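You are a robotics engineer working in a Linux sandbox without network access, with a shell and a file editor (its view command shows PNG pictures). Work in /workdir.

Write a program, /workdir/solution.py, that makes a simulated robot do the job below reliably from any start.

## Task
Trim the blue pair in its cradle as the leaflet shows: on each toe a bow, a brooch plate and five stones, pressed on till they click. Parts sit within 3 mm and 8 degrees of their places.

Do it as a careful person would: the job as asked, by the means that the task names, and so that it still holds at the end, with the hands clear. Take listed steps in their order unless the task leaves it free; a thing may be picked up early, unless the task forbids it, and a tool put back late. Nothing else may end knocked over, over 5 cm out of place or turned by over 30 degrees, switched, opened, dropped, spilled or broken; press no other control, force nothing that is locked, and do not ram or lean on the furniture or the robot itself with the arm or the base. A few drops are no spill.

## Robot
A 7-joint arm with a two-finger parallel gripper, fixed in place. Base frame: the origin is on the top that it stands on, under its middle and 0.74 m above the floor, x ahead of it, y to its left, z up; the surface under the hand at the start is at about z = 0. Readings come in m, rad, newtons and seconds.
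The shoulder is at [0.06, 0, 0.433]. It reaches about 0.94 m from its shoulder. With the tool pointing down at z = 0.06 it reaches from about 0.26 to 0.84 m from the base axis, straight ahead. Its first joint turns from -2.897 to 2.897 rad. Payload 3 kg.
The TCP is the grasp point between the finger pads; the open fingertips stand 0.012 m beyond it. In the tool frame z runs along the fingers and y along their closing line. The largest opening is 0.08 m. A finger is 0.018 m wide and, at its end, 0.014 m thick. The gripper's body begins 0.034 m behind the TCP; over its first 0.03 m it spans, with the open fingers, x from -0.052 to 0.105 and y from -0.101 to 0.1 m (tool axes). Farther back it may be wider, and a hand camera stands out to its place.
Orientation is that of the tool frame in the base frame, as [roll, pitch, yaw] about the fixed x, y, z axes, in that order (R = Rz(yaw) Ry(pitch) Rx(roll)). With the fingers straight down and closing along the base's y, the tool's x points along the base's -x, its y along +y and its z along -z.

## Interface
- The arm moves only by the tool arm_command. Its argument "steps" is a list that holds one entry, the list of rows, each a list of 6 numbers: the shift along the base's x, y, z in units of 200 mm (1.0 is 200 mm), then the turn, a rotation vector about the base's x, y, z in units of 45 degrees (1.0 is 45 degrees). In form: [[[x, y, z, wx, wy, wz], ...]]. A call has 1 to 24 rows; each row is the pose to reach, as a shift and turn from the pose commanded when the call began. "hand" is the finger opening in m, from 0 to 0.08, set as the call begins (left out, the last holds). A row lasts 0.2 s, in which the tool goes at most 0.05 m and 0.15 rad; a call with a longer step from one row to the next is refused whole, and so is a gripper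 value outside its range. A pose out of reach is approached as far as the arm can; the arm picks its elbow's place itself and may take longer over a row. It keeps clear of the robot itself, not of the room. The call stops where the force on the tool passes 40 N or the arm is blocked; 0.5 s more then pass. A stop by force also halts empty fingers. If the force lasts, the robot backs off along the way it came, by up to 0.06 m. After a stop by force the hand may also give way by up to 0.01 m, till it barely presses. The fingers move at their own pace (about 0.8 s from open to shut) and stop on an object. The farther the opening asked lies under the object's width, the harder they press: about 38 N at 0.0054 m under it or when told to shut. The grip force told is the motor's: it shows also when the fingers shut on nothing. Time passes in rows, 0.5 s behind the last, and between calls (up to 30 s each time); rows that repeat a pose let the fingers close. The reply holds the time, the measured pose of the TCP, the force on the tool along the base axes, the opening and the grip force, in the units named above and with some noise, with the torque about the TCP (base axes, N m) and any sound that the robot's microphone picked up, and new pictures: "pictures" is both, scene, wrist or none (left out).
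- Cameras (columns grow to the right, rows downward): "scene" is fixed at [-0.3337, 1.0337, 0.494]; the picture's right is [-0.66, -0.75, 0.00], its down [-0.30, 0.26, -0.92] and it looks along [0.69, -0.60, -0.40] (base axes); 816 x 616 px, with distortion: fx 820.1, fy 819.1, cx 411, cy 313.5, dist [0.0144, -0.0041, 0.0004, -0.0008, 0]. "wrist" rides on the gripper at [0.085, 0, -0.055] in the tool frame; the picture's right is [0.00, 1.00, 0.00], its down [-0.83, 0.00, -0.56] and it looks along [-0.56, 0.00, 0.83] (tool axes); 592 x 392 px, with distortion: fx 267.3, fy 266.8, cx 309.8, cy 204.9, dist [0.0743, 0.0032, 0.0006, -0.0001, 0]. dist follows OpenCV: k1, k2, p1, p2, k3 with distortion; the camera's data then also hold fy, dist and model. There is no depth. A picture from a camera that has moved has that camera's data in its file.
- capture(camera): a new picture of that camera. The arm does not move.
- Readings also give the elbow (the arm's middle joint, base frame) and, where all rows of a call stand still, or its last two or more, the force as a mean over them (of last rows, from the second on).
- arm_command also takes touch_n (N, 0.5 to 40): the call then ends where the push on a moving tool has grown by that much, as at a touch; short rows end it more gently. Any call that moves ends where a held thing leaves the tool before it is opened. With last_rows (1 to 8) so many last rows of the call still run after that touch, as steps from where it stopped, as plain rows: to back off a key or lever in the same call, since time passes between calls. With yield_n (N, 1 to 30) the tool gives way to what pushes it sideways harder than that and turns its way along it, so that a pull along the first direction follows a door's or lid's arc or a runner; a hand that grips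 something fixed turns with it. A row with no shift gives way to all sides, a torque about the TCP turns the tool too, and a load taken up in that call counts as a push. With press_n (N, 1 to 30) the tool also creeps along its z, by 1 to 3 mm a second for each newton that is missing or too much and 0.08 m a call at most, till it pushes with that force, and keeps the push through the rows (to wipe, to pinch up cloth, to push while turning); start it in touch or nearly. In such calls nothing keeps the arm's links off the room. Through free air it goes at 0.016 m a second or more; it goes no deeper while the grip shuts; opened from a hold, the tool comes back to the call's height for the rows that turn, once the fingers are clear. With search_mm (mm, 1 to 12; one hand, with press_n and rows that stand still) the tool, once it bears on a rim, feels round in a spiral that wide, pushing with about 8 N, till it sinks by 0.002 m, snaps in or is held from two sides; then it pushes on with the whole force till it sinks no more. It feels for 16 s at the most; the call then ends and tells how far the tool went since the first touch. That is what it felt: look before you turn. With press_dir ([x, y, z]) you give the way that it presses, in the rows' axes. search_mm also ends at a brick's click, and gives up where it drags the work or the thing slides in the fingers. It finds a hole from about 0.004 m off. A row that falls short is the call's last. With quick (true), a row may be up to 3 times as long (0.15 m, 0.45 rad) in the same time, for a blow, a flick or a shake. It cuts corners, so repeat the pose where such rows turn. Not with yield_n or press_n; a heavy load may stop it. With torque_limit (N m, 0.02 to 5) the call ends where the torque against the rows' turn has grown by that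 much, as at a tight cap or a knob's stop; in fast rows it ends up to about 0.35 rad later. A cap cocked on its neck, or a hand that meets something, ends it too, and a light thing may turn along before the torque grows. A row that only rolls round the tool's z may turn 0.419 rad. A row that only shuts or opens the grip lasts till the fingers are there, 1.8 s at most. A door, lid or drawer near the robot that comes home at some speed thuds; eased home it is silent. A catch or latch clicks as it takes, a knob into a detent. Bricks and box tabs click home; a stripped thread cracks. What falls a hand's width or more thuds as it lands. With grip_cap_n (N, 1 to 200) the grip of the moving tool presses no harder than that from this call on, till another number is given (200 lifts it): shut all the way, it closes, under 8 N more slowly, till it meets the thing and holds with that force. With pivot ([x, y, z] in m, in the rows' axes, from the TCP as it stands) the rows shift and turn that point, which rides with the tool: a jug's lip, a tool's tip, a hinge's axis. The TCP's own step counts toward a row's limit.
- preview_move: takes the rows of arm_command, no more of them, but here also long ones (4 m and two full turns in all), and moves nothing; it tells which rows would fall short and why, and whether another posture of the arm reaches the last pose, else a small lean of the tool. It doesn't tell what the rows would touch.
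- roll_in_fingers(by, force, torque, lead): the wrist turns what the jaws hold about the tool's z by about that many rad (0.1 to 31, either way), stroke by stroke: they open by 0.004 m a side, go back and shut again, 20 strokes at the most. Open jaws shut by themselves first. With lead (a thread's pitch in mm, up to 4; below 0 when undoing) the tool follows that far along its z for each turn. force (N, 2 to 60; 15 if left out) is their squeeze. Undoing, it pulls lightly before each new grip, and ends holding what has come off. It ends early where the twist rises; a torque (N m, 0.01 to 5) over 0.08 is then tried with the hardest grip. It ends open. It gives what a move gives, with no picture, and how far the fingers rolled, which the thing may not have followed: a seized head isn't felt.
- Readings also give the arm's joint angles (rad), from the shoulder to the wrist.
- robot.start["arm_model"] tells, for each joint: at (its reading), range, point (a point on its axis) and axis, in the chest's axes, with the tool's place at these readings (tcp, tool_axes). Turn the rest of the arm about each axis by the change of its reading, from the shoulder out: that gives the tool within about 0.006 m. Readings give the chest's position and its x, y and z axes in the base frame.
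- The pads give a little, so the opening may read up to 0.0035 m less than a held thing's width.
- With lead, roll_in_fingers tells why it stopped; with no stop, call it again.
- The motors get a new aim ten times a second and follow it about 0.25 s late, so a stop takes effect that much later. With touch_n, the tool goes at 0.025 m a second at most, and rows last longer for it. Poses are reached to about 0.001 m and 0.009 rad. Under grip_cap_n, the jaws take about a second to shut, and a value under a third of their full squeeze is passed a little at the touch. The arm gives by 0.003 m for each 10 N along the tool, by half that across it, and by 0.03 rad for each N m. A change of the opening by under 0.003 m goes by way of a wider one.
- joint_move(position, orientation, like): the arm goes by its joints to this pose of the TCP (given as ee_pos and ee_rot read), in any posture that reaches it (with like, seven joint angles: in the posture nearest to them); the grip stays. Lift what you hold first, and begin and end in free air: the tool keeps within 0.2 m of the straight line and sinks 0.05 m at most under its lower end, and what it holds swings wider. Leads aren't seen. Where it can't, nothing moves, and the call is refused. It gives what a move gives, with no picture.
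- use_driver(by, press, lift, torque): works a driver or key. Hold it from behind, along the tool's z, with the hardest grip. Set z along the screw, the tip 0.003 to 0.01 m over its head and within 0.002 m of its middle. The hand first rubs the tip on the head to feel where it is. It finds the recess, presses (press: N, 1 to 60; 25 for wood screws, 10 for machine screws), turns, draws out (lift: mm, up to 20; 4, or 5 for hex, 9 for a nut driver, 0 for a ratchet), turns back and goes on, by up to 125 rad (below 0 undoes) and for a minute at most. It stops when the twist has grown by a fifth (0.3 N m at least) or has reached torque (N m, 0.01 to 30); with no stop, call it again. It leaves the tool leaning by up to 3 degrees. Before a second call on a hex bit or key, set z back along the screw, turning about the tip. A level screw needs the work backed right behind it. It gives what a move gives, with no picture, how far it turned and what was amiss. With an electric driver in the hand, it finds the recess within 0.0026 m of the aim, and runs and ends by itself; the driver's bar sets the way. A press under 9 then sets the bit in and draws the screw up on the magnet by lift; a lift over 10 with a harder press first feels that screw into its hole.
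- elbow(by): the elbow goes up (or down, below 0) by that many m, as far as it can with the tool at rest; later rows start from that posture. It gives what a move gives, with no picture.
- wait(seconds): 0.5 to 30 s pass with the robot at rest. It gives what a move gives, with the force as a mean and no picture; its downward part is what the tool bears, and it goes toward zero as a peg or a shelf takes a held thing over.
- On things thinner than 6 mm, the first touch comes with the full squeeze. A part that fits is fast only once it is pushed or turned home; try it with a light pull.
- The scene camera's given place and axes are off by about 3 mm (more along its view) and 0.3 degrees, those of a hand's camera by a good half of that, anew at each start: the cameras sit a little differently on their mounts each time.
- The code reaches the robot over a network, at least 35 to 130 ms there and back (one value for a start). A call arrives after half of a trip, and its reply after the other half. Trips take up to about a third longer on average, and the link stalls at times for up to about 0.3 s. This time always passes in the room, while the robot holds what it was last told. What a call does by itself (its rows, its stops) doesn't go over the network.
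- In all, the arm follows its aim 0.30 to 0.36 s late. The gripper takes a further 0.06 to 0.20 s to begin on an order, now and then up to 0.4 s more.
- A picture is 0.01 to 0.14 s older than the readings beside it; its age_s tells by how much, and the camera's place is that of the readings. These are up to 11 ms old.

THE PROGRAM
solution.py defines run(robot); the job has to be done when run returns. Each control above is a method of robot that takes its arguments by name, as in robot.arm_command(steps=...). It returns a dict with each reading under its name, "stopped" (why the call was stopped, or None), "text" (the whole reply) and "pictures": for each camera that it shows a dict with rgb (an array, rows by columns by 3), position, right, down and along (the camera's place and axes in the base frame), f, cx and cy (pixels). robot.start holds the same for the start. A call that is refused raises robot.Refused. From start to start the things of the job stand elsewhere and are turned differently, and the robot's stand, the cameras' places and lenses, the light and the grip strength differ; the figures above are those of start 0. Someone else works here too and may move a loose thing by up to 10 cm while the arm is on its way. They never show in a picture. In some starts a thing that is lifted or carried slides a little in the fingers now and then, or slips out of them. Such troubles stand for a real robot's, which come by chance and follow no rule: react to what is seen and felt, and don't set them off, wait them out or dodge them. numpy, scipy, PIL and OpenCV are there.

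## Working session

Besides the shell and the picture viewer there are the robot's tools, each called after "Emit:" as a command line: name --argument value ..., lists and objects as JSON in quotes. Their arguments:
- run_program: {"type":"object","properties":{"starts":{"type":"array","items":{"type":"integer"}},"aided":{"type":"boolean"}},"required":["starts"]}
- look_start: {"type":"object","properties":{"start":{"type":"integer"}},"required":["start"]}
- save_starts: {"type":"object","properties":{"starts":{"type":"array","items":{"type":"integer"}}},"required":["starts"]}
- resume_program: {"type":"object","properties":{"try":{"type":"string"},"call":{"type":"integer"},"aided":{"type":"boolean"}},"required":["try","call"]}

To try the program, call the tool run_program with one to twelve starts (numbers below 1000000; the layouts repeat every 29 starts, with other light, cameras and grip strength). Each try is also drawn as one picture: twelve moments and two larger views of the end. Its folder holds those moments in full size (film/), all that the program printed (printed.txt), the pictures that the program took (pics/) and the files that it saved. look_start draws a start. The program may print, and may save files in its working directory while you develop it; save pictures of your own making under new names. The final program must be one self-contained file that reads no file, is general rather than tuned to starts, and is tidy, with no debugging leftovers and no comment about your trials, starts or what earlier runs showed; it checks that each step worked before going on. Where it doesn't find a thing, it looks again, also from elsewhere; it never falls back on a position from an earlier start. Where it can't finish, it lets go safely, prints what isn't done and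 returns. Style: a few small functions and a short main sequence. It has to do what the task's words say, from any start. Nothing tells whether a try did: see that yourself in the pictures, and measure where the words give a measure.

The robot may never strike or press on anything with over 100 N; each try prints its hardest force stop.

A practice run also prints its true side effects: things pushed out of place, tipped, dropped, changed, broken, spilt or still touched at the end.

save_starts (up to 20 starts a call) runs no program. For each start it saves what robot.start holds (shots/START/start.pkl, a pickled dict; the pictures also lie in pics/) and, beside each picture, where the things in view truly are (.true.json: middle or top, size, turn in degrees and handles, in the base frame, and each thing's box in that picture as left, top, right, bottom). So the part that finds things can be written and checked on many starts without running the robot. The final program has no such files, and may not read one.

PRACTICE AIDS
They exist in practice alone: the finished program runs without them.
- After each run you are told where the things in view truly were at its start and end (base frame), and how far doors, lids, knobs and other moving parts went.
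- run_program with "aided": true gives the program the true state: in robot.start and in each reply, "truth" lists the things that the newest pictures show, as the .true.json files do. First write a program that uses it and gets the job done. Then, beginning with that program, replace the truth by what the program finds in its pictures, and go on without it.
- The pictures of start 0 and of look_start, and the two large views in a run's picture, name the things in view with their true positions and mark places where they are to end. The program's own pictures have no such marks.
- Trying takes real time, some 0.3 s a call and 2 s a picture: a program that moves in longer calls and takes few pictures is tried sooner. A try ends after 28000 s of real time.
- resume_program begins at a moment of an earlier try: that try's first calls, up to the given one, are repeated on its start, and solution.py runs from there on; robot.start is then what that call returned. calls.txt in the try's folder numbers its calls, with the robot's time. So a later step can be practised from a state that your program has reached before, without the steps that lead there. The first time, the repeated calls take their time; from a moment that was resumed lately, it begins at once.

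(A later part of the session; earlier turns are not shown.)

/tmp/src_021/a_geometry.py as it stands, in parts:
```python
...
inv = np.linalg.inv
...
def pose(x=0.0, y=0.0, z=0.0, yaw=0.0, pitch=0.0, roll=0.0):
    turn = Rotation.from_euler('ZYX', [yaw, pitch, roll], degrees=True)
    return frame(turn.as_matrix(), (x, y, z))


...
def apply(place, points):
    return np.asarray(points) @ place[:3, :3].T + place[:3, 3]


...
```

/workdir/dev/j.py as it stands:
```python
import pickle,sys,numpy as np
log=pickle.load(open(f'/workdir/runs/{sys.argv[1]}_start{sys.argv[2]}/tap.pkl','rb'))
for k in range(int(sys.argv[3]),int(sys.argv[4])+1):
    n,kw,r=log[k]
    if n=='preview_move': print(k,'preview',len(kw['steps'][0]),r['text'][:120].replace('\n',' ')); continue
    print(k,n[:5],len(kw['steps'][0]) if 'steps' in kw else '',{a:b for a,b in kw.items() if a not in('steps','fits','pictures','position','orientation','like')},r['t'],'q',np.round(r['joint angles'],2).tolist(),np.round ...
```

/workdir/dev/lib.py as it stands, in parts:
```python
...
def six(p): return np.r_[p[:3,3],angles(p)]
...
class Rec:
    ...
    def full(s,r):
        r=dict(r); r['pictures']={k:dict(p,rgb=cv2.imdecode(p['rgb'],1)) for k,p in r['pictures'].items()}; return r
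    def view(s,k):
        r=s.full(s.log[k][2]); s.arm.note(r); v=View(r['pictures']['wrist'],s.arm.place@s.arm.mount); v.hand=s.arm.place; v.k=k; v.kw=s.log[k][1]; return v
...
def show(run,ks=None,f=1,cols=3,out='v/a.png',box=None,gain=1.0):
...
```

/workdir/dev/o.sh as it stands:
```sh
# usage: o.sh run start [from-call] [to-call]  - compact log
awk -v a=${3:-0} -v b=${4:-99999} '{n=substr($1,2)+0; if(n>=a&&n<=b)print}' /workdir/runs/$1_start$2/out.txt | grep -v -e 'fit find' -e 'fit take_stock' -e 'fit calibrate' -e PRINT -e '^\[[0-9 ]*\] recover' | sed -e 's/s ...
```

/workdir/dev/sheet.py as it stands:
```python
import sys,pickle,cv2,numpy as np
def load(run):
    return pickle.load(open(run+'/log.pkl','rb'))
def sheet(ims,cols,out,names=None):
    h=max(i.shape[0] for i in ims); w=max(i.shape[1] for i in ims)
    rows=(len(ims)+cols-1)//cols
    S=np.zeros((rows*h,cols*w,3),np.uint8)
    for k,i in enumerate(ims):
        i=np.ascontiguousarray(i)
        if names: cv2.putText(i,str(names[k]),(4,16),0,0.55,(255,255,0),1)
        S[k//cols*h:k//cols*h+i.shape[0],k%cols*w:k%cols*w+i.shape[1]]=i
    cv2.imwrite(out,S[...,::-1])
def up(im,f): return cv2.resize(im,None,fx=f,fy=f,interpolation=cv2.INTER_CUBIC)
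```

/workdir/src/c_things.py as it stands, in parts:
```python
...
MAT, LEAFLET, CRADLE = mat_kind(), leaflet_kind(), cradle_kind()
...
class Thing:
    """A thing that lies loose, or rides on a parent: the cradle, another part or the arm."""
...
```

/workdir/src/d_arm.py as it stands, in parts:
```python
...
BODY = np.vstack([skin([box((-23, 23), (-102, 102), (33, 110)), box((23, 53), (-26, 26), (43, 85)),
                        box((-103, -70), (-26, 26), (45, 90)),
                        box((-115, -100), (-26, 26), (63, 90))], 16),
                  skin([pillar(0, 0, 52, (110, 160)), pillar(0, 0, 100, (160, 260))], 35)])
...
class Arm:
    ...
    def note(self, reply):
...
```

```bash
cd /workdir; cat > dev/z8.py <<'E'
import sys; sys.path.insert(0,'/workdir/dev')
from lib import *
r=Rec('025_start34')
L=Thing(LEAFLET,pose(546,487,0))
for k in (24,26,27,28,29,43,45,60,62):
    r.arm.note(r.log[k][2]); h=r.arm.place
    pts=apply(inv(L.place)@h,BODY); d=(pts[:,2]-1.73*pts[:,0])/2
    i=d.argmin(); print(k,six(h),'nearest',BODY[i],'at',pts[i],'normal dist',round(d[i],1), r.log[k][2]['wrist_force'],r.log[k][2]['wrist_torque'], 'elbow',r.log[k][2].get('elbow'))
print(r.log[45][2]['text'][:600]); print(r.log[29][2]['text'][:600])
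E
python3 dev/z8.py; ls runs/025_start34 runs/025_start34/film; grep leafl runs/025_start34/out.txt | cut -c1-80 | head -3; python3 -c "
import json;print([t['name'] for t in json.load(open('shots/5/pics/000_scene.true.json'))['things']])"
```

```text
24 [479.1 446.7  62.6 120.   -0.1  -0. ] nearest [ -23. -102.   33.] at [32.9 -9.3 95.6] normal dist 19.3 [0.3, -0.3, -0.1] [0.0, -0.02, -0.02] elbow [0.1537, 0.2909, 0.55]
26 [500.2 408.9  39.1  29.8   0.3  -0.4] nearest [  23. -102.   33.] at [  24.8 -154.9   72.7] normal dist 14.8 [-4.1, -2.3, 9.4] [-0.26, 0.02, -0.09] elbow [0.1354, 0.3075, 0.5069]
27 [500.4 408.9  39.2  29.8   0.5  -0.1] nearest [  23. -102.   33.] at [  25.3 -155.    72.2] normal dist 14.2 [-10.6, -7.1, 16.1] [-0.49, 0.08, -0.29] elbow [0.1367, 0.3073, 0.505]
28 [501.3 409.6  39.1  29.7  -0.2  -0.3] nearest [  23. -102.   33.] at [  25.7 -154.5   72.7] normal dist 14.2 [-10.7, -7.9, 19.7] [-0.62, 0.04, -0.32] elbow [0.1351, 0.3111, 0.5085]
29 [502.2 410.1  39.1  29.5  -0.1  -0.6] nearest [  23. -102.   33.] at [  26.2 -154.1   73.2] normal dist 14.0 [-0.7, -0.6, 2.3] [-0.08, -0.03, 0.0] elbow [0.1356, 0.3091, 0.506]
43 [481.7 446.1  61.5 120.1   0.2  -0.2] nearest [ -23. -102.   33.] at [35.3 -9.6 95. ] normal dist 16.9 [0.4, 0.1, -0.1] [-0.01, 0.01, 0.0] elbow [0.291, 0.1766, 0.5765]
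45 [502.2 410.3  38.5  30.1   0.2  -0.1] nearest [  23. -102.   33.] at [  27.3 -153.3   71.6] normal dist 12.2 [-0.5, -0.2, -0.2] [0.04, 0.02, -0.01] elbow [0.2733, 0.2083, 0.5707]
60 [495.9 408.   37.9  44.8 -22.    0.1] nearest [  23. -102.   33.] at [  28.2 -145.1   77. ] normal dist 14.1 [-0.3, 0.5, 0.4] [0.01, -0.03, 0.0] elbow [0.2805, 0.1993, 0.5631]
62 [502.1 410.5  26.4  45.3 -22.    0.1] nearest [  23. -102.   33.] at [  35.  -141.9   65.5] normal dist 2.5 [-0.1, -0.7, 0.4] [0.02, -0.01, 0.02] elbow [0.2912, 0.199, 0.5511]
t: 177.3
ee_pos: [0.5022, 0.4103, 0.0385]
ee_rot: [-3.14, -0.003, -2.616]
wrist_force: [-0.5, -0.2, -0.2]
mean force: [0.34, 0.03, 1.96]
wrist_torque: [0.04, 0.02, -0.01]
grip_width: 0.0278
grip_force: 0.1
joint angles: [0.789, 0.88, -0.035, 1.88, 0.07, 0.387, 0.176]
elbow: [0.2733, 0.2083, 0.5707]
joints allow a turn about the tool's z of: [2.443, -4.538]
chest position: [0.0, -0.0001, 0.433]
chest axes: [[1.0, 0.0, 0.0], [0.0, 1.0, 0.0], [0.0, 0.0, 1.0]]
stops so far: 2, the hardest at 40 N
stopped in row 20: the force on the tool passed its limit at 40 N (the readings are from after the sto
t: 113.2
ee_pos: [0.5022, 0.4101, 0.0391]
ee_rot: [-3.131, 0.002, -2.627]
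wrist_force: [-0.7, -0.6, 2.3]
wrist_torque: [-0.08, -0.03, 0.0]
grip_width: 0.0289
grip_force: 0.2
joint angles: [-1.632, -1.154, 2.381, 1.791, 1.178, 0.742, -0.436]
elbow: [0.1356, 0.3091, 0.506]
joints allow a turn about the tool's z of: [2.443, -3.491]
chest position: [0.0, -0.0001, 0.433]
chest axes: [[1.0, -0.0001, 0.0], [0.0001, 1.0, 0.0], [0.0, 0.0, 1.0]]
stops so far: 1, the hardest at 40 N
stopped in row 2: the force on the tool passed its limit at 40 N (the readings are from after the stop); the commanded pose
runs/025_start34:
calls.txt
film
film.png
out.txt
pics
printed.txt
solution.py
tap.pkl

runs/025_start34/film:
00_0s.png
01_54s.png
02_111s.png
03_173s.png
04_250s.png
05_311s.png
06_407s.png
07_504s.png
08_648s.png
09_843s.png
10_1038s.png
11_1256s.png
[9 11] take_stock mat [344, 261, 0] -0 s1.00; leafl [547, 486, 0] -0 s1.00; crad
[22 65] take_stock mat [344, 265, 0] -0 s1.00; leafl [545, 487, 0] -0 s1.00; cra
[41 132] take_stock mat [345, 264, 0] -0 s1.00; leafl [546, 487, 0] -0 s1.00; cr
['shoe cradle', 'blue left shoe', 'blue right shoe', 'white bow', 'gold brooch plate', 'white bow', 'gold brooch plate', 'pink stone', 'pink stone', 'pink stone', 'pink stone', 'green centre stone', 'pink stone', 'pink stone', 'pink stone', 'pink stone']
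```

```bash
cd /workdir; W=190 sh dev/o.sh 025 34 559 614; for s in 57 37 50 40 42 46 54; do echo == $s; grep -A9 "press_on centre" runs/025_start$s/out.txt | grep -E "press_on|  \. " | sed -e 's/stopped in row [0-9]*: the force on the tool changed by as much as wa[a-z ]*/touch /' | cut -c1-150; done
```

```text
[559 1166]    fit <genexpr> [-0.2,0.2,0.0,6.1,0.0,0.0] q0.81
[559 1166]    fit <genexpr> [-0.2,0.2,0.0,-1.9,0.0,0.0] q0.81
[559 1166]    fit <genexpr> [-0.1,0.2,0.0,-9.8,0.0,0.0] q0.80
[559 1166] straighten [np.float64(-1.0),np.float64(0.4),np.float64(-1.4),np.float64(-1.9)] 
[562 1169]    fit <genexpr> [-0.1,-0.4,0.0,6.4,0.0,0.0] q0.84
[562 1169]    fit <genexpr> [-0.1,-0.4,0.0,-1.6,0.0,0.0] q0.83
[562 1169]    fit <genexpr> [-0.2,-0.4,0.0,-9.5,0.0,0.0] q0.83
[564 1173] sightings [('centr',[175.4,444.6,18.5],0,2.0)] 
[564 1173] locate ('centre stone',[175.4,444.6,9.0,0.0,0.0,0.0]) 
[568 1181]    fit see_load [0.1,0.2,0.8,-0.0,0.0,-0.0] q0.97
[569 1182] pick ([0.1,-0.0,23.4,-15.0,0.0,0.0],'w',16.4,'polar',[75.0,460.0,59.0,-91.0,0.0,-0.0],'grip',33.4) 
[572 1187]    fit see_load [0.3,0.2,-0.3,0.0,0.0,-0.0] q1.00
[574 1190] INJECT 1.6
[575 1191] press_on centre stone goal z 104.5 off [-1.4,-0.9]
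[576 1192]     . touch [] z 112.0 F [-0.5,-0.2,0.6] w 0.0164
[578 1196]     . touch [] z 108.3 F [-0.4,1.3,-0.3] w 0.0164
[579 1198]     .  ['heard: snap'] z 104.7 F [-1.0,1.9,3.2] w 0.0164
[581 1200]     .  ['heard: pop'] z 105.4 F [0.8,1.3,1.7] w 0.0164
[582 1202] seat ([318.5,216.2,81.1,88.2,0.0,0.0],'hand',[317.5,214.9,105.2,-1.8,0.3,-0.0],'twist',-54) 
[583 1204]    fit verify_trimming [0.3,-0.1,0.0,0.0,0.0,0.0] q1.00
[583 1204] verify_trimming [0.0,0.0,3.0,-75.0,0.0,0.0] 
[583 1204] do_step DONE 15 centre stone on the left shoe (4s)
[585 1206]    fit <genexpr> [0.3,0.2,0.0,6.0,0.0,0.0] q0.81
[585 1206]    fit <genexpr> [0.3,0.2,0.0,-2.0,0.0,0.0] q0.81
[585 1206]    fit <genexpr> [0.4,0.1,0.0,-10.0,0.0,0.0] q0.80
[587 1211] sightings [('centr',[241.3,721.8,18.5],0,2.0)] 
[587 1211] locate ('centre stone',[241.3,721.8,9.0,0.0,0.0,0.0]) 
[592 1221]    fit see_load [0.2,0.4,0.8,-0.0,0.0,0.0] q0.83
[593 1223] pick ([0.5,0.1,24.5,15.0,-0.0,0.0],'w',16.0,'polar',[76.0,744.0,58.0,-61.0,0.0,0.0],'grip',32.8) 
[595 1228]    fit see_load [0.2,0.1,-0.3,-0.0,0.0,-0.0] q0.97
[597 1230] INJECT 1.6
[598 1232] press_on centre stone goal z 105.6 off [-0.4,-0.2]
[599 1234]     . touch ['heard: snap'] z 105.5 F [0.3,0.6,-2.1] w 0.0161
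[601 1237] seat ([317.6,327.6,81.1,87.7,0.0,0.0],'hand',[317.5,324.8,106.2,-17.4,-0.3,-0.3],'twist',-79) 
[602 1239]    fit verify_trimming [0.3,-1.0,0.0,0.0,0.0,0.0] q1.00
[602 1239] verify_trimming [-0.0,0.0,3.0,-120.0,0.0,0.0] 
[602 1239] do_step DONE 16 centre stone on the right shoe (4s)
[605 1242]    fit <genexpr> [0.4,-0.7,0.0,7.0,0.0,0.0] q0.55
[605 1242]    fit <genexpr> [0.5,-0.8,0.0,-0.6,0.0,0.0] q0.52
[605 1242]    fit <genexpr> [2.4,-1.1,0.0,-4.5,0.0,0.0] q0.37
[607 1245]    fit <genexpr> [-0.5,0.4,0.0,7.4,0.0,0.0] q0.44
[607 1245]    fit <genexpr> [0.2,0.4,0.0,0.5,0.0,0.0] q0.60
[607 1245]    fit <genexpr> [0.2,0.4,0.0,-7.5,0.0,0.0] q0.60
[610 1247]    fit <genexpr> [0.1,1.3,0.0,8.3,0.0,0.0] q0.72
[610 1247]    fit <genexpr> [0.3,1.3,0.0,0.3,0.0,0.0] q0.72
[610 1247]    fit <genexpr> [0.5,1.2,0.0,-7.7,0.0,0.0] q0.73
[612 1250]    fit <genexpr> [-0.2,-0.1,0.0,6.3,0.0,0.0] q0.83
[612 1250]    fit <genexpr> [-0.2,-0.1,0.0,-1.6,0.0,0.0] q0.83
[612 1250]    fit <genexpr> [-0.2,-0.1,0.0,-9.6,0.0,0.0] q0.83
[612 1250] straighten [np.float64(-1.0),np.float64(0.5),np.float64(0.3),np.float64(-1.6)] 
[614 1256]     joint_move [0.522,-0.161,0.269,2.531,0.066,0.763,-0.84] [0.794,-0.154,-0.007,2.531,0.003,0.761,-0.792]
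== 57
[424 805] press_on centre stone goal z 105.7 off [-0.4, 1.1]
[425 806]     . touch [] z 111.7 F [-0.2, -0.5, 0.6] w 0.0159
[427 810]     . touch [] z 110.0 F [-0.8, 0.0, -1.2] w 0.0159
[428 812]     .  ['heard: snap'] z 105.6 F [-0.5, 0.1, 5.9] w 0.0159
[448 848] press_on centre stone goal z 104.6 off [0.2, 0.1]
[449 850]     . touch ['heard: snap'] z 105.0 F [-0.5, -0.2, -0.4] w 0.0159
== 37
[447 881] press_on centre stone goal z 104.6 off [-0.3, 0.6]
[448 883]     . touch ['heard: snap'] z 104.6 F [0.4, 1.0, -0.6] w 0.0165
[464 916] press_on centre stone goal z 104.9 off [-0.4, -0.1]
[465 918]     . touch [] z 110.1 F [0.7, 0.5, 0.6] w 0.0162
[467 920]     . touch [] z 109.1 F [-0.2, 0.5, -0.7] w 0.0162
[468 922]     .  ['heard: snap'] z 105.1 F [-0.8, -0.9, 3.3] w 0.0162
== 50
[339 653] press_on centre stone goal z 104.5 off [0.0, 0.2]
[340 655]     . touch [] z 109.8 F [0.6, -0.3, -0.5] w 0.0166
[342 658]     . touch [] z 109.1 F [1.1, 0.1, -1.1] w 0.0166
[344 661]     . touch ['heard: snap'] z 105.2 F [0.1, -1.2, -0.4] w 0.0166
[359 687] press_on centre stone goal z 105.2 off [0.1, 0.9]
[360 689]     . touch [] z 111.0 F [-0.6, 1.1, -0.5] w 0.0161
[362 692]     . touch [] z 111.4 F [0.9, 1.3, 0.2] w 0.0161
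[364 694]     . touch [] z 110.5 F [-0.8, 1.3, 0.1] w 0.0161
[366 697]     . touch [] z 110.3 F [-0.4, 0.5, -0.3] w 0.0161
[367 699]     .  ['heard: snap'] z 105.7 F [-2.5, 2.9, 2.3] w 0.0161
== 40
[416 779] press_on centre stone goal z 106.5 off [-0.1, -0.1]
[417 780]     . touch [] z 112.3 F [-0.9, -0.7, 0.2] w 0.0158
[419 783]     . touch [] z 111.9 F [-1.7, -1.8, 0.4] w 0.0158
[421 786]     . touch [] z 112.6 F [-0.8, 0.2, 0.1] w 0.0158
[423 788]     . touch [] z 112.9 F [-0.7, -1.2, 0.3] w 0.0158
[424 790]     .  [] z 111.5 F [-2.9, -0.6, 4.0] w 0.0158
[425 793]     . stopped in row 6: it sank and bears again, or is held from two sides;  ['the tool went since the first touch: [-0.0003, 0.001, -0.0047
[442 825] press_on centre stone goal z 105.2 off [-0.0, 0.7]
[443 827]     . touch [] z 109.5 F [-0.1, 0.3, -0.4] w 0.016
[444 829]     .  ['heard: snap'] z 105.2 F [1.5, 3.6, 3.3] w 0.016
== 42
[465 961] press_on centre stone goal z 106.8 off [-0.4, -0.0]
[466 964]     . touch ['heard: snap'] z 106.5 F [2.0, 1.2, -2.0] w 0.0158
[485 998] press_on centre stone goal z 105.7 off [0.5, -0.1]
[486 1000]     . touch [] z 109.1 F [1.0, -0.7, -1.3] w 0.0164
[487 1002]     .  ['heard: snap'] z 104.7 F [3.6, -4.9, 5.4] w 0.0164
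== 46
[413 758] press_on centre stone goal z 104.8 off [0.4, -0.6]
[414 760]     . touch [] z 110.0 F [-1.3, -1.1, 1.0] w 0.0161
[416 763]     . touch ['heard: snap'] z 105.1 F [0.1, 0.2, -0.9] w 0.0161
[434 797] press_on centre stone goal z 104.6 off [0.0, 0.5]
[435 800]     . touch ['heard: snap'] z 104.7 F [0.4, 0.0, -1.4] w 0.0163
== 54
[521 1088] press_on centre stone goal z 104.5 off [0.0, -0.3]
[522 1090]     . touch [] z 109.0 F [0.1, 0.1, -1.3] w 0.0164
[523 1092]     .  ['heard: snap'] z 104.5 F [1.6, -2.2, 1.2] w 0.0164
[551 1137] press_on centre stone goal z 106.8 off [0.0, 0.1]
[552 1138]     . touch [] z 112.9 F [-1.7, 0.0, 0.7] w 0.0155
[554 1141]     . touch [] z 112.7 F [-0.5, 0.2, 0.1] w 0.0155
[556 1144]     . touch [] z 115.1 F [-0.6, 0.1, 0.1] w 0.0155
[558 1147]     . touch [] z 113.9 F [-0.3, -0.4, 1.9] w 0.0155
[559 1149]     .  [] z 113.8 F [-1.1, 0.0, 4.2] w 0.0155
[560 1156]     . stopped in row 6: it sank and bears again, or is held from two sides;  ['the tool went since the first touch: [-0.0028, -0.0011, -0.0
```

```bash
cd /workdir; cat runs/02[0-5]_*/out.txt runs/01[89]_*/out.txt | grep -o "heard: [^']*" | sort | uniq -c; grep -B4 -A4 "pop" runs/02[0-5]_*/out.txt runs/01[5-9]_*/out.txt | grep -v "fit " | cut -c1-200 | head -60
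```

```text
      5 heard: pop
    207 heard: snap
runs/021_start34/out.txt-[497 1117] pick ([-0.0, -0.0, 23.0, 45.0, -0.1, 0.0], 'w', 16.1, 'polar', [76.0, 743.0, 58.0, -31.0, 0.0, -0.0], 'grip', 32.6) (2s)
runs/021_start34/out.txt-[502 1127]     . stopped in row 6: the force on the tool changed by as much as was aske [] z 109.1 F [-0.9, 0.3, 0.0] w 0.0161
runs/021_start34/out.txt-[503 1129]     .  ['heard: snap'] z 104.4 F [-3.8, -2.5, 6.9] w 0.0161
runs/021_start34/out.txt:[505 1131]     .  ['heard: pop'] z 105.2 F [0.3, 1.7, 1.2] w 0.0161
runs/021_start34/out.txt-[506 1132] seat ([317.5, 325.1, 81.1, -179.8, 0.0, 0.0], 'hand', [317.7, 324.4, 105.1, 0.4, -0.2, -0.2], 'twist', -55) 
runs/021_start34/out.txt-[507 1135] verify_trimming [0.0, -0.0, 3.0, 135.0, 0.0, 0.0] 
runs/021_start34/out.txt-[507 1135] do_step DONE centre stone on the right shoe (4s)
--
runs/021_start36/out.txt-[321 658] pick ([0.1, -0.1, 23.2, 120.0, 0.1, 0.0], 'w', 16.6, 'polar', [45.0, 581.0, 57.0, 76.0, 0.0, 0.0], 'grip', 24.7) (3s)
runs/021_start36/out.txt-[325 665]     . stopped in row 6: the force on the tool changed by as much as was aske [] z 108.7 F [0.7, -0.9, -0.6] w 0.0166
runs/021_start36/out.txt-[326 667]     .  ['heard: snap'] z 104.4 F [-0.6, -1.8, 4.6] w 0.0166
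runs/021_start36/out.txt:[327 668]     .  ['heard: pop'] z 104.4 F [1.4, -0.9, 2.4] w 0.0166
runs/021_start36/out.txt-[328 670] seat ([314.2, 164.2, 81.0, -91.3, 0.0, 0.0], 'hand', [314.8, 164.7, 104.3, 88.8, 0.1, 0.1], 'twist', 67) 
runs/021_start36/out.txt-[329 672] verify_trimming [0.0, -0.0, 3.0, 60.0, 0.0, 0.0] 
runs/021_start36/out.txt-[329 672] do_step DONE centre stone on the left shoe (5s)
--
runs/023_start34/out.txt-[438 948]     .  [] z 109.9 F [-3.2, -2.6, 4.6] w 0.0157
runs/023_start34/out.txt-[439 951]     . stopped in row 6: it sank and bears again, or is held from two sides;  ['the tool went since the first touch: [-0.001, -0.0017, -0.0053]'] z 104.5 F [-0.3, -0.
runs/023_start34/out.txt-[440 953]     .  [] z 104.4 F [-1.5, -2.9, 11.2] w 0.0157
runs/023_start34/out.txt-[442 955]     .  ['heard: snap'] z 104.5 F [-1.5, 1.3, 3.9] w 0.0157
runs/023_start34/out.txt:[443 957]     .  ['heard: pop'] z 112.2 F [-0.4, 0.3, -0.2] w 0.0157
runs/023_start34/out.txt-[444 959]     . stopped in row 7: the force on the tool changed by as much as was aske [] z 104.7 F [0.1, -0.8, -0.7] w 0.0157
runs/023_start34/out.txt-[446 961] seat ([318.5, 327.2, 81.1, 179.8, 0.0, 0.0], 'hand', [316.7, 327.8, 105.3, -0.4, -0.3, 0.1], 'twist', -55) 
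runs/023_start34/out.txt-[447 964] verify_trimming [0.0, 0.0, 3.0, 180.0, 0.0, 0.0] 
--
runs/023_start50/out.txt-[423 990]     . stopped in row 6: the force on the tool changed by as much as was aske [] z 104.4 F [0.2, -0.2, -0.2] w 0.0164
runs/023_start50/out.txt-[424 992]     .  [] z 104.3 F [-1.7, -0.7, 6.0] w 0.0164
runs/023_start50/out.txt-[425 998]     . stopped in row 6: it sank and bears again, or is held from two sides;  ['the tool went since the first touch: [-0.0027, -0.0009, 0.0008]'] z 105.5 F [3.9, -1.4
runs/023_start50/out.txt-[426 1000]     .  ['heard: snap'] z 104.3 F [1.3, -1.8, 15.0] w 0.0163
runs/023_start50/out.txt:[428 1002]     .  ['heard: pop'] z 104.5 F [2.6, 2.7, 0.5] w 0.0163
runs/023_start50/out.txt-[429 1004] seat ([316.6, 264.2, 80.9, -83.6, 0.0, 0.0], 'hand', [311.8, 263.0, 104.6, 6.5, -0.6, 0.0], 'twist', -48) 
runs/023_start50/out.txt-[430 1006] verify_trimming [0.0, 0.0, 3.0, 75.0, 0.0, 0.0] 
runs/023_start50/out.txt-[430 1006] do_step DONE 15 centre stone on the left shoe (6s)
--
runs/025_start34/out.txt-[575 1191] press_on centre stone goal z 104.5 off [-1.4, -0.9]
runs/025_start34/out.txt-[576 1192]     . stopped in row 5: the force on the tool changed by as much as was aske [] z 112.0 F [-0.5, -0.2, 0.6] w 0.0164
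runs/025_start34/out.txt-[578 1196]     . stopped in row 6: the force on the tool changed by as much as was aske [] z 108.3 F [-0.4, 1.3, -0.3] w 0.0164
runs/025_start34/out.txt-[579 1198]     .  ['heard: snap'] z 104.7 F [-1.0, 1.9, 3.2] w 0.0164
runs/025_start34/out.txt:[581 1200]     .  ['heard: pop'] z 105.4 F [0.8, 1.3, 1.7] w 0.0164
runs/025_start34/out.txt-[582 1202] seat ([318.5, 216.2, 81.1, 88.2, 0.0, 0.0], 'hand', [317.5, 214.9, 105.2, -1.8, 0.3, -0.0], 'twist', -54) 
runs/025_start34/out.txt-[583 1204] verify_trimming [0.0, 0.0, 3.0, -75.0, 0.0, 0.0] 
runs/025_start34/out.txt-[583 1204] do_step DONE 15 centre stone on the left shoe (4s)
```

```bash
cd /workdir; W=200 sh dev/o.sh 025 54 320 425 | grep -v "fit " | cut -c1-260; W=200 sh dev/o.sh 025 54 530 541 | grep -v genexpr
```

```text
[321 619] INJECT 2.2
[322 620] press_on pink stone goal z 95.9 off [0.3,0.3]
[323 622]     . touch [] z 99.8 F [-0.4,0.8,0.2] w 0.0119
[325 625]     . touch [] z 99.8 F [0.3,0.0,0.9] w 0.0119
[327 628]     . touch [] z 99.4 F [-0.4,0.4,1.2] w 0.0119
[329 631]     . touch [] z 99.6 F [-0.4,-0.7,2.0] w 0.0119
[330 633]     .  [] z 98.7 F [-0.8,1.0,5.6] w 0.0119
[331 650]     .  ['the tool went since the first touch: [-0.0004,-0.0004,-0.0028]'] z 95.8 F [1.0,-0.1,8.3] w 0.0117
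[332 652]     .  [] z 95.2 F [-2.1,-2.8,19.2] w 0.0117
[334 654] SETBACK in seat the pink stone did not go home
[341 663] press_on pink stone goal z 95.9 off [-0.3,0.7]
[342 665]     . touch ['heard: snap'] z 96.0 F [1.1,-1.0,0.4] w 0.0117
[344 668] seat ([305.8,267.1,81.0,-5.0,0.0,0.0],'hand',[302.7,264.9,96.2,40.0,-0.1,-0.1],'twist',-14) 
[345 670] verify_trimming [-12.0,-12.0,3.0,30.0,0.0,0.0] 
[345 670] do_step DONE 13 pink stone on the right shoe 
[350 680] sightings [] 
[352 684] sightings [] 
[354 690] sightings [] 
[356 698] sightings [] 
[358 704] sightings [] 
[358 704] SETBACK in locate no pink stone was found
[362 713]     joint_move [0.236,-0.136,0.065,2.515,0.012,0.761,-0.796] [0.236,-0.136,0.065,2.515,0.012,0.761,-0.794]
[368 720] take_stock mat [344,223,0] -0 s1.00; leafl [544,439,0] 0 s1.00; cradl [375,220,9] -0 s1.00; rack [338,580,9] -0 s0.78; centr [175,224,9] -0 s1.65; centr [499,485,9] -0 s1.64 (27s)
[373 760] sightings [('centr',[498.0,484.3,18.5],0,1.97)] 
[375 765] sightings [] 
[379 778] sightings [] 
[382 787] sightings [] 
[385 794] sightings [] 
[385 794] SETBACK in locate no pink stone was found
[389 803]     joint_move [0.152,-0.148,0.454,2.512,0.093,0.77,-0.857] [0.555,-0.134,0.049,2.513,0.009,0.766,-0.794]
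[395 810] take_stock mat [345,223,0] 0 s1.00; leafl [545,439,0] 0 s1.00; cradl [375,220,9] -0 s1.00; rack [339,580,9] 0 s0.79; centr [499,485,9] -0 s1.68; centr [178,222,9] -0 s1.58 (20s)
[400 842] sightings [('centr',[497.9,484.2,18.5],0,2.0)] 
[402 847] sightings [] 
[404 850] sightings [] 
[406 854] sightings [] 
[408 859] sightings [] 
[408 859] SETBACK in locate no pink stone was found
[412 868]     joint_move [0.251,-0.178,0.726,2.515,0.175,0.768,-0.916] [0.967,-0.136,0.003,2.519,0.003,0.759,-0.789]
[532 1106] sightings [('centr',[177.4,224.6,18.5],0,2.0)] 
[532 1106] locate ('centre stone',[177.4,224.6,9.0,0.0,0.0,0.0]) 
[539 1120]    fit see_load [0.0,0.0,-0.0,0.0,0.0,-0.0] q0.00
[539 1120] SETBACK in pick the centre stone is not between the fingers as it should be
```

```bash
cd /workdir; W=300 sh dev/o.sh 025 54 412 450 | grep -v "fit " ; grep -E "take_stock m|locate" runs/025_start54/out.txt | cut -c1-600 | sed -n 1,22p | sed -e 's/mat.*rack//' -e 's/, /,/g'; W=300 sh dev/o.sh 025 40 290 325 | grep -v "fit "
```

```text
[412 868]     joint_move [0.251,-0.178,0.726,2.515,0.175,0.768,-0.916] [0.967,-0.136,0.003,2.519,0.003,0.759,-0.789]
[432 904] take_stock mat [345,224,0] -0 s1.00; leafl [547,443,0] 0 s1.00; cradl [375,220,9] -0 s1.00; rack [339,581,9] -0 s0.83; centr [499,486,9] -0 s2.02; centr [179,225,9] -0 s1.99; pink  [143,428,0] -0 s0.64 (80s)
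[436 941] sightings [('pink ',[147.9,428.1,6.5],90,1.72)] 
[438 944] sightings [('pink ',[147.5,428.3,6.5],90,1.73)] 
[438 944] locate ('pink stone',[153.0,428.4,6.5,-179.6,90.0,0.0]) (3s)
[446 959] pick ([-10.5,0.0,11.1,0.0,-44.6,-0.0],'w',11.8,'polar',[79.0,436.0,42.0,101.0,45.0,-0.0],'grip',43.5) 
[9 10] take_stock  [338,582,9] -0 s0.67; bow [296,583,21] 4 s0.98; bow [227,583,21] 4 s0.97; brooc [448,583,21] 89 s0.78; brooc [373,583,21] 84 s0.77; centr [498,488,9] -0 s1.72; centr [175,226,9] -0 s1.70; pink  [262,485,9] -0 s1.47; pink  [328,404,9] -0 s1.41; pink  [366,362,9] -0 s1.40; pink  [388,507,9] -0 s1.40; pink  [236,457,9] -0 s1.36; pink  [518,418,9] -0 s1.25; pink  [518,446,9] -0 s1.24 (28s)
[25 76] take_stock  [339,577,9] -0 s0.69; bow [296,575,21] 4 s0.98; bow [228,578,21] 4 s0.97; brooc [446,578,21] 89 s0.77; brooc [371,578,21] 89 s0.74; centr [499,485,9] -0 s1.68; centr [175,223,9] -0 s1.66; pink  [236,453,9] -0 s1.50; pink  [262,481,9] -0 s1.50; pink  [389,503,9] -0 s1.43; pink  [367,361,9] -0 s1.43; pink  [331,403,9] -0 s1.35; pink  [517,415,9] -0 s1.33; pink  [519,439,9] -0 s1.09 (21s)
[32 114] locate ('right shoe',[367.0,11.2,9.0,-20.8,0.0,0.0]) 
[59 156] locate ('left shoe',[264.1,-162.0,9.0,1.4,0.0,0.0]) 
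[87 202] locate ('bow',[229.2,580.4,21.0,-0.2,0.0,0.0]) 
[120 256] locate ('bow',[296.8,580.3,21.0,-0.0,0.0,0.0]) 
[143 294] locate ('brooch plate',[372.4,580.3,21.0,89.8,0.0,0.0]) 
[161 328] locate ('brooch plate',[446.0,580.5,21.0,89.9,0.0,0.0]) 
[183 367] locate ('pink stone',[329.1,402.6,9.0,-0.0,0.0,0.0]) 
[202 399] locate ('pink stone',[366.4,361.8,9.0,-0.0,0.0,0.0]) 
[223 433] locate ('pink stone',[235.9,452.3,9.0,-0.0,0.0,0.0]) 
[246 473] locate ('pink stone',[262.4,480.8,9.0,-0.0,0.0,0.0]) 
[267 511] locate ('pink stone',[389.4,504.8,9.0,-0.0,0.0,0.0]) 
[287 547] locate ('pink stone',[515.9,415.1,9.0,-0.0,0.0,0.0]) 
[310 594] locate ('pink stone',[517.9,443.2,9.0,-0.0,0.0,0.0]) (2s)
[358 704] SETBACK in locate no pink stone was found
[368 720] take_stock  [338,580,9] -0 s0.78; centr [175,224,9] -0 s1.65; centr [499,485,9] -0 s1.64 (27s)
[385 794] SETBACK in locate no pink stone was found
[395 810] take_stock  [339,580,9] 0 s0.79; centr [499,485,9] -0 s1.68; centr [178,222,9] -0 s1.58 (20s)
[408 859] SETBACK in locate no pink stone was found
[432 904] take_stock  [339,581,9] -0 s0.83; centr [499,486,9] -0 s2.02; centr [179,225,9] -0 s1.99; pink  [143,428,0] -0 s0.64 (80s)
[438 944] locate ('pink stone',[153.0,428.4,6.5,-179.6,90.0,0.0]) (3s)
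[291 546] INJECT 1.5
[292 548] press_on pink stone goal z 95.2 off [-0.1,-0.3]
[293 550]     . touch [] z 98.8 F [-0.1,-0.8,1.4] w 0.0118
[295 553]     . touch ['heard: snap'] z 94.9 F [0.3,-1.5,-0.7] w 0.0118
[297 556] seat ([302.5,286.1,80.9,91.0,0.0,0.0],'hand',[299.2,288.4,94.8,-28.8,-0.1,-0.3],'twist',-78) 
[298 558] verify_trimming [12.0,12.0,3.0,-150.0,0.0,0.0] 
[298 558] do_step DONE 11 pink stone on the right shoe (4s)
[302 564] sightings [] 
[302 564] SETBACK in locate no pink stone was found
[306 573]     joint_move [0.534,-0.148,0.316,2.519,0.068,0.763,-0.836] [0.866,-0.141,-0.019,2.519,-0.003,0.763,-0.782]
[312 581] take_stock mat [344,223,0] 0 s1.00; leafl [551,427,0] 0 s1.00; cradl [375,220,9] 0 s1.00; rack [338,580,9] 0 s0.71; centr [481,360,9] -0 s1.53; centr [380,68,9] -0 s1.42; pink  [454,425,9] -0 s1.42; pink  [466,469,9] -0 s1.26; pink  [-7,373,0] -0 s0.77 (20s)
[316 609] sightings [('pink ',[455.4,426.6,14.5],0,2.0)] 
[316 609] locate ('pink stone',[455.4,426.6,9.0,-0.0,0.0,0.0]) 
[322 620] pick ([-2.3,-0.6,14.2,15.0,0.0,-0.0],'w',11.9,'polar',[47.0,580.0,48.0,-33.0,0.0,-0.0],'grip',43.2) (2s)
[325 626] INJECT 1.6
```

```bash
cd /workdir; for s in 57 37 34 50 40 42 46 32 54; do echo -n "$s: "; grep -B3 "take_stock mat" runs/025_start$s/out.txt | awk '/fit take_stock/{q=$NF} /take_stock mat/{match($0,/leafl [^;]*/); printf "%s %s | ", substr($0,RSTART+6,RLENGTH-12), q}'; echo; done; python3 - <<'E'
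import sys; sys.path.insert(0,'/workdir/dev')
from lib import *
show('025_start54',[532,539],f=1.5,cols=2)
E
```

```text
57: [836, 58, 0] -46 q0.79 | [835, 58, 0] -46 q0.79 | 
37: [544, 437, 0] -0 q0.86 | [544, 439, 0] 0 q0.79 | [544, 440, 0] 0 q0.79 | 
34: [547, 486, 0] -0 q0.78 | [545, 487, 0] -0 q0.76 | [546, 487, 0] -0 q0.78 | [546, 487, 0] -0 q0.77 | [545, 487, 0] -0 q0.73 | [545, 487, 0] 0 q0.72 | [546, 493, 0] -0 q0.41 | 
50: [542, 540, 0] 0 q0.93 | [544, 540, 0] 0 q0.79 | 
40: [550, 429, 0] 0 q0.79 | [550, 427, 0] 0 q0.79 | [551, 427, 0] 0 q0.79 | 
42: [541, 440, 0] 0 q0.78 | [544, 440, 0] 0 q0.79 | [544, 440, 0] 0 q0.79 | [543, 439, 0] 0 q0.77 | [543, 440, 0] 0 q0.77 | 
46: [543, 538, 0] 0 q0.79 | [544, 539, 0] 0 q0.74 | 
32: [548, 212, 0] 0 q0.79 | [550, 214, 0] 0 q0.79 | 
54: [545, 440, 0] 0 q0.76 | [545, 439, 0] 0 q0.79 | [544, 439, 0] 0 q0.77 | [545, 439, 0] 0 q0.77 | [547, 443, 0] 0 q0.45 | 
```

View /workdir/v/a.png

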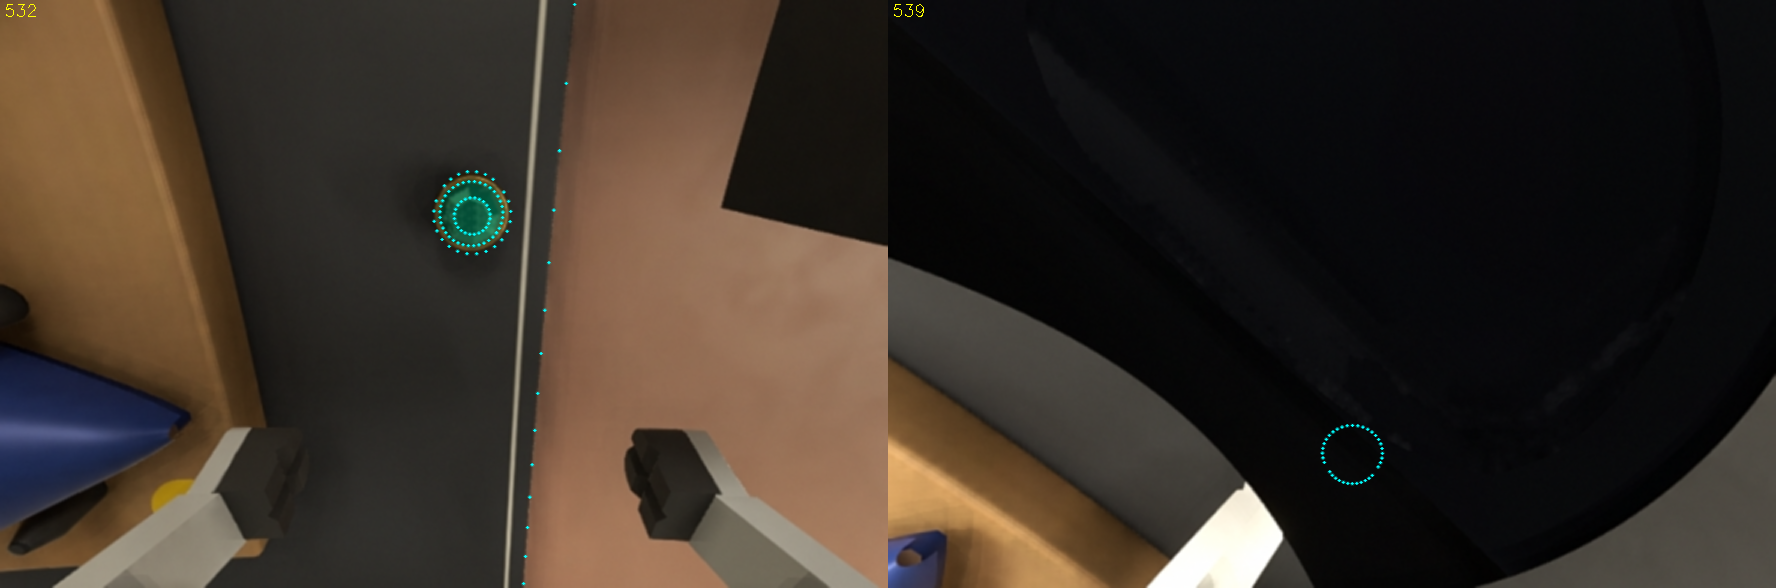

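```bash
cd /workdir; python3 dev/j.py 025 54 532 548; python3 - <<'E'
import sys; sys.path.insert(0,'/workdir/dev')
from lib import *
r=Rec('025_start54')
for k in (539,546):
    v=r.view(k); print(k,six(v.hand),'eye',v.eye[:3,3])
a=r.full(r.log[0][2])['pictures']['scene']['rgb']
sheet([a,r.view(539).rgb.clip(0,80)*3],2,'v/a.png',['scene','539'])
E
```

```text
532 arm_c 14 {'hand': 0.08} 1106.1 q [1.3, 0.53, -0.13, 2.75, -0.26, 0.06, -0.13] [178.7, 279.8, 52.6] F [-0.3, 0.1, 0.4] w 0.0796  
533 preview 17 every row is in reach
534 preview 15 every row is in reach
535 arm_c 17 {'hand': 0.033} 1113.6 q [1.0, 0.48, 0.08, 2.8, 0.3, 0.24, -0.02] [177.2, 225.3, 59.4] F [-0.6, 0.2, 0.9] w 0.0333  
536 arm_c 3 {} 1115.0 q [1.0, 0.49, 0.09, 2.79, 0.31, 0.25, -0.02] [177.4, 225.4, 57.6] F [0.0, 0.4, 0.0] w 0.0333  
537 arm_c 3 {} 1116.4 q [1.0, 0.49, 0.09, 2.8, 0.3, 0.23, -0.02] [176.3, 223.7, 57.6] F [-0.7, 0.3, 0.0] w 0.0333  
538 arm_c 6 {'touch_n': 4} 1118.3 q [0.99, 0.58, 0.1, 2.76, 0.31, 0.18, -0.03] [177.1, 224.3, 35.5] F [-0.7, 0.1, 0.0] w 0.0333  
539 arm_c 2 {'hand': 0.0} 1119.9 q [1.0, 0.58, 0.09, 2.76, 0.31, 0.18, -0.02] [177.1, 224.4, 35.4] F [0.2, -0.8, 0.5] w 0.0155  
540 arm_c 2 {} 1121.2 q [1.0, 0.58, 0.09, 2.76, 0.31, 0.18, -0.02] [177.1, 224.4, 35.4] F [0.2, 0.0, 0.4] w 0.0155  
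541 arm_c 4 {} 1122.8 q [1.0, 0.48, 0.08, 2.79, 0.3, 0.25, -0.01] [177.5, 224.3, 57.9] F [-0.2, -0.3, -0.2] w 0.0155  
542 preview 12 every row is in reach
543 arm_c 14 {} 1126.9 q [0.92, 0.4, -0.07, 2.57, 0.18, 0.17, -0.12] [355.3, 313.0, 118.4] F [0.1, 0.0, 0.3] w 0.0155  
544 preview 8 every row is in reach
545 preview 8 every row is in reach
546 arm_c 10 {} 1130.2 q [0.99, 0.39, -0.13, 2.5, -0.03, 0.64, -0.16] [318.1, 276.9, 119.9] F [-0.3, -0.4, 0.2] w 0.0155  
547 preview 9 every row is in reach
548 preview 9 every row is in reach
539 [177.1 224.4  35.4  44.8  21.8  -0.3] eye [134.6 183.1 117.9]
546 [318.1 276.9 119.9  60.2  22.    0.2] eye [288.7 225.8 202.6]
```

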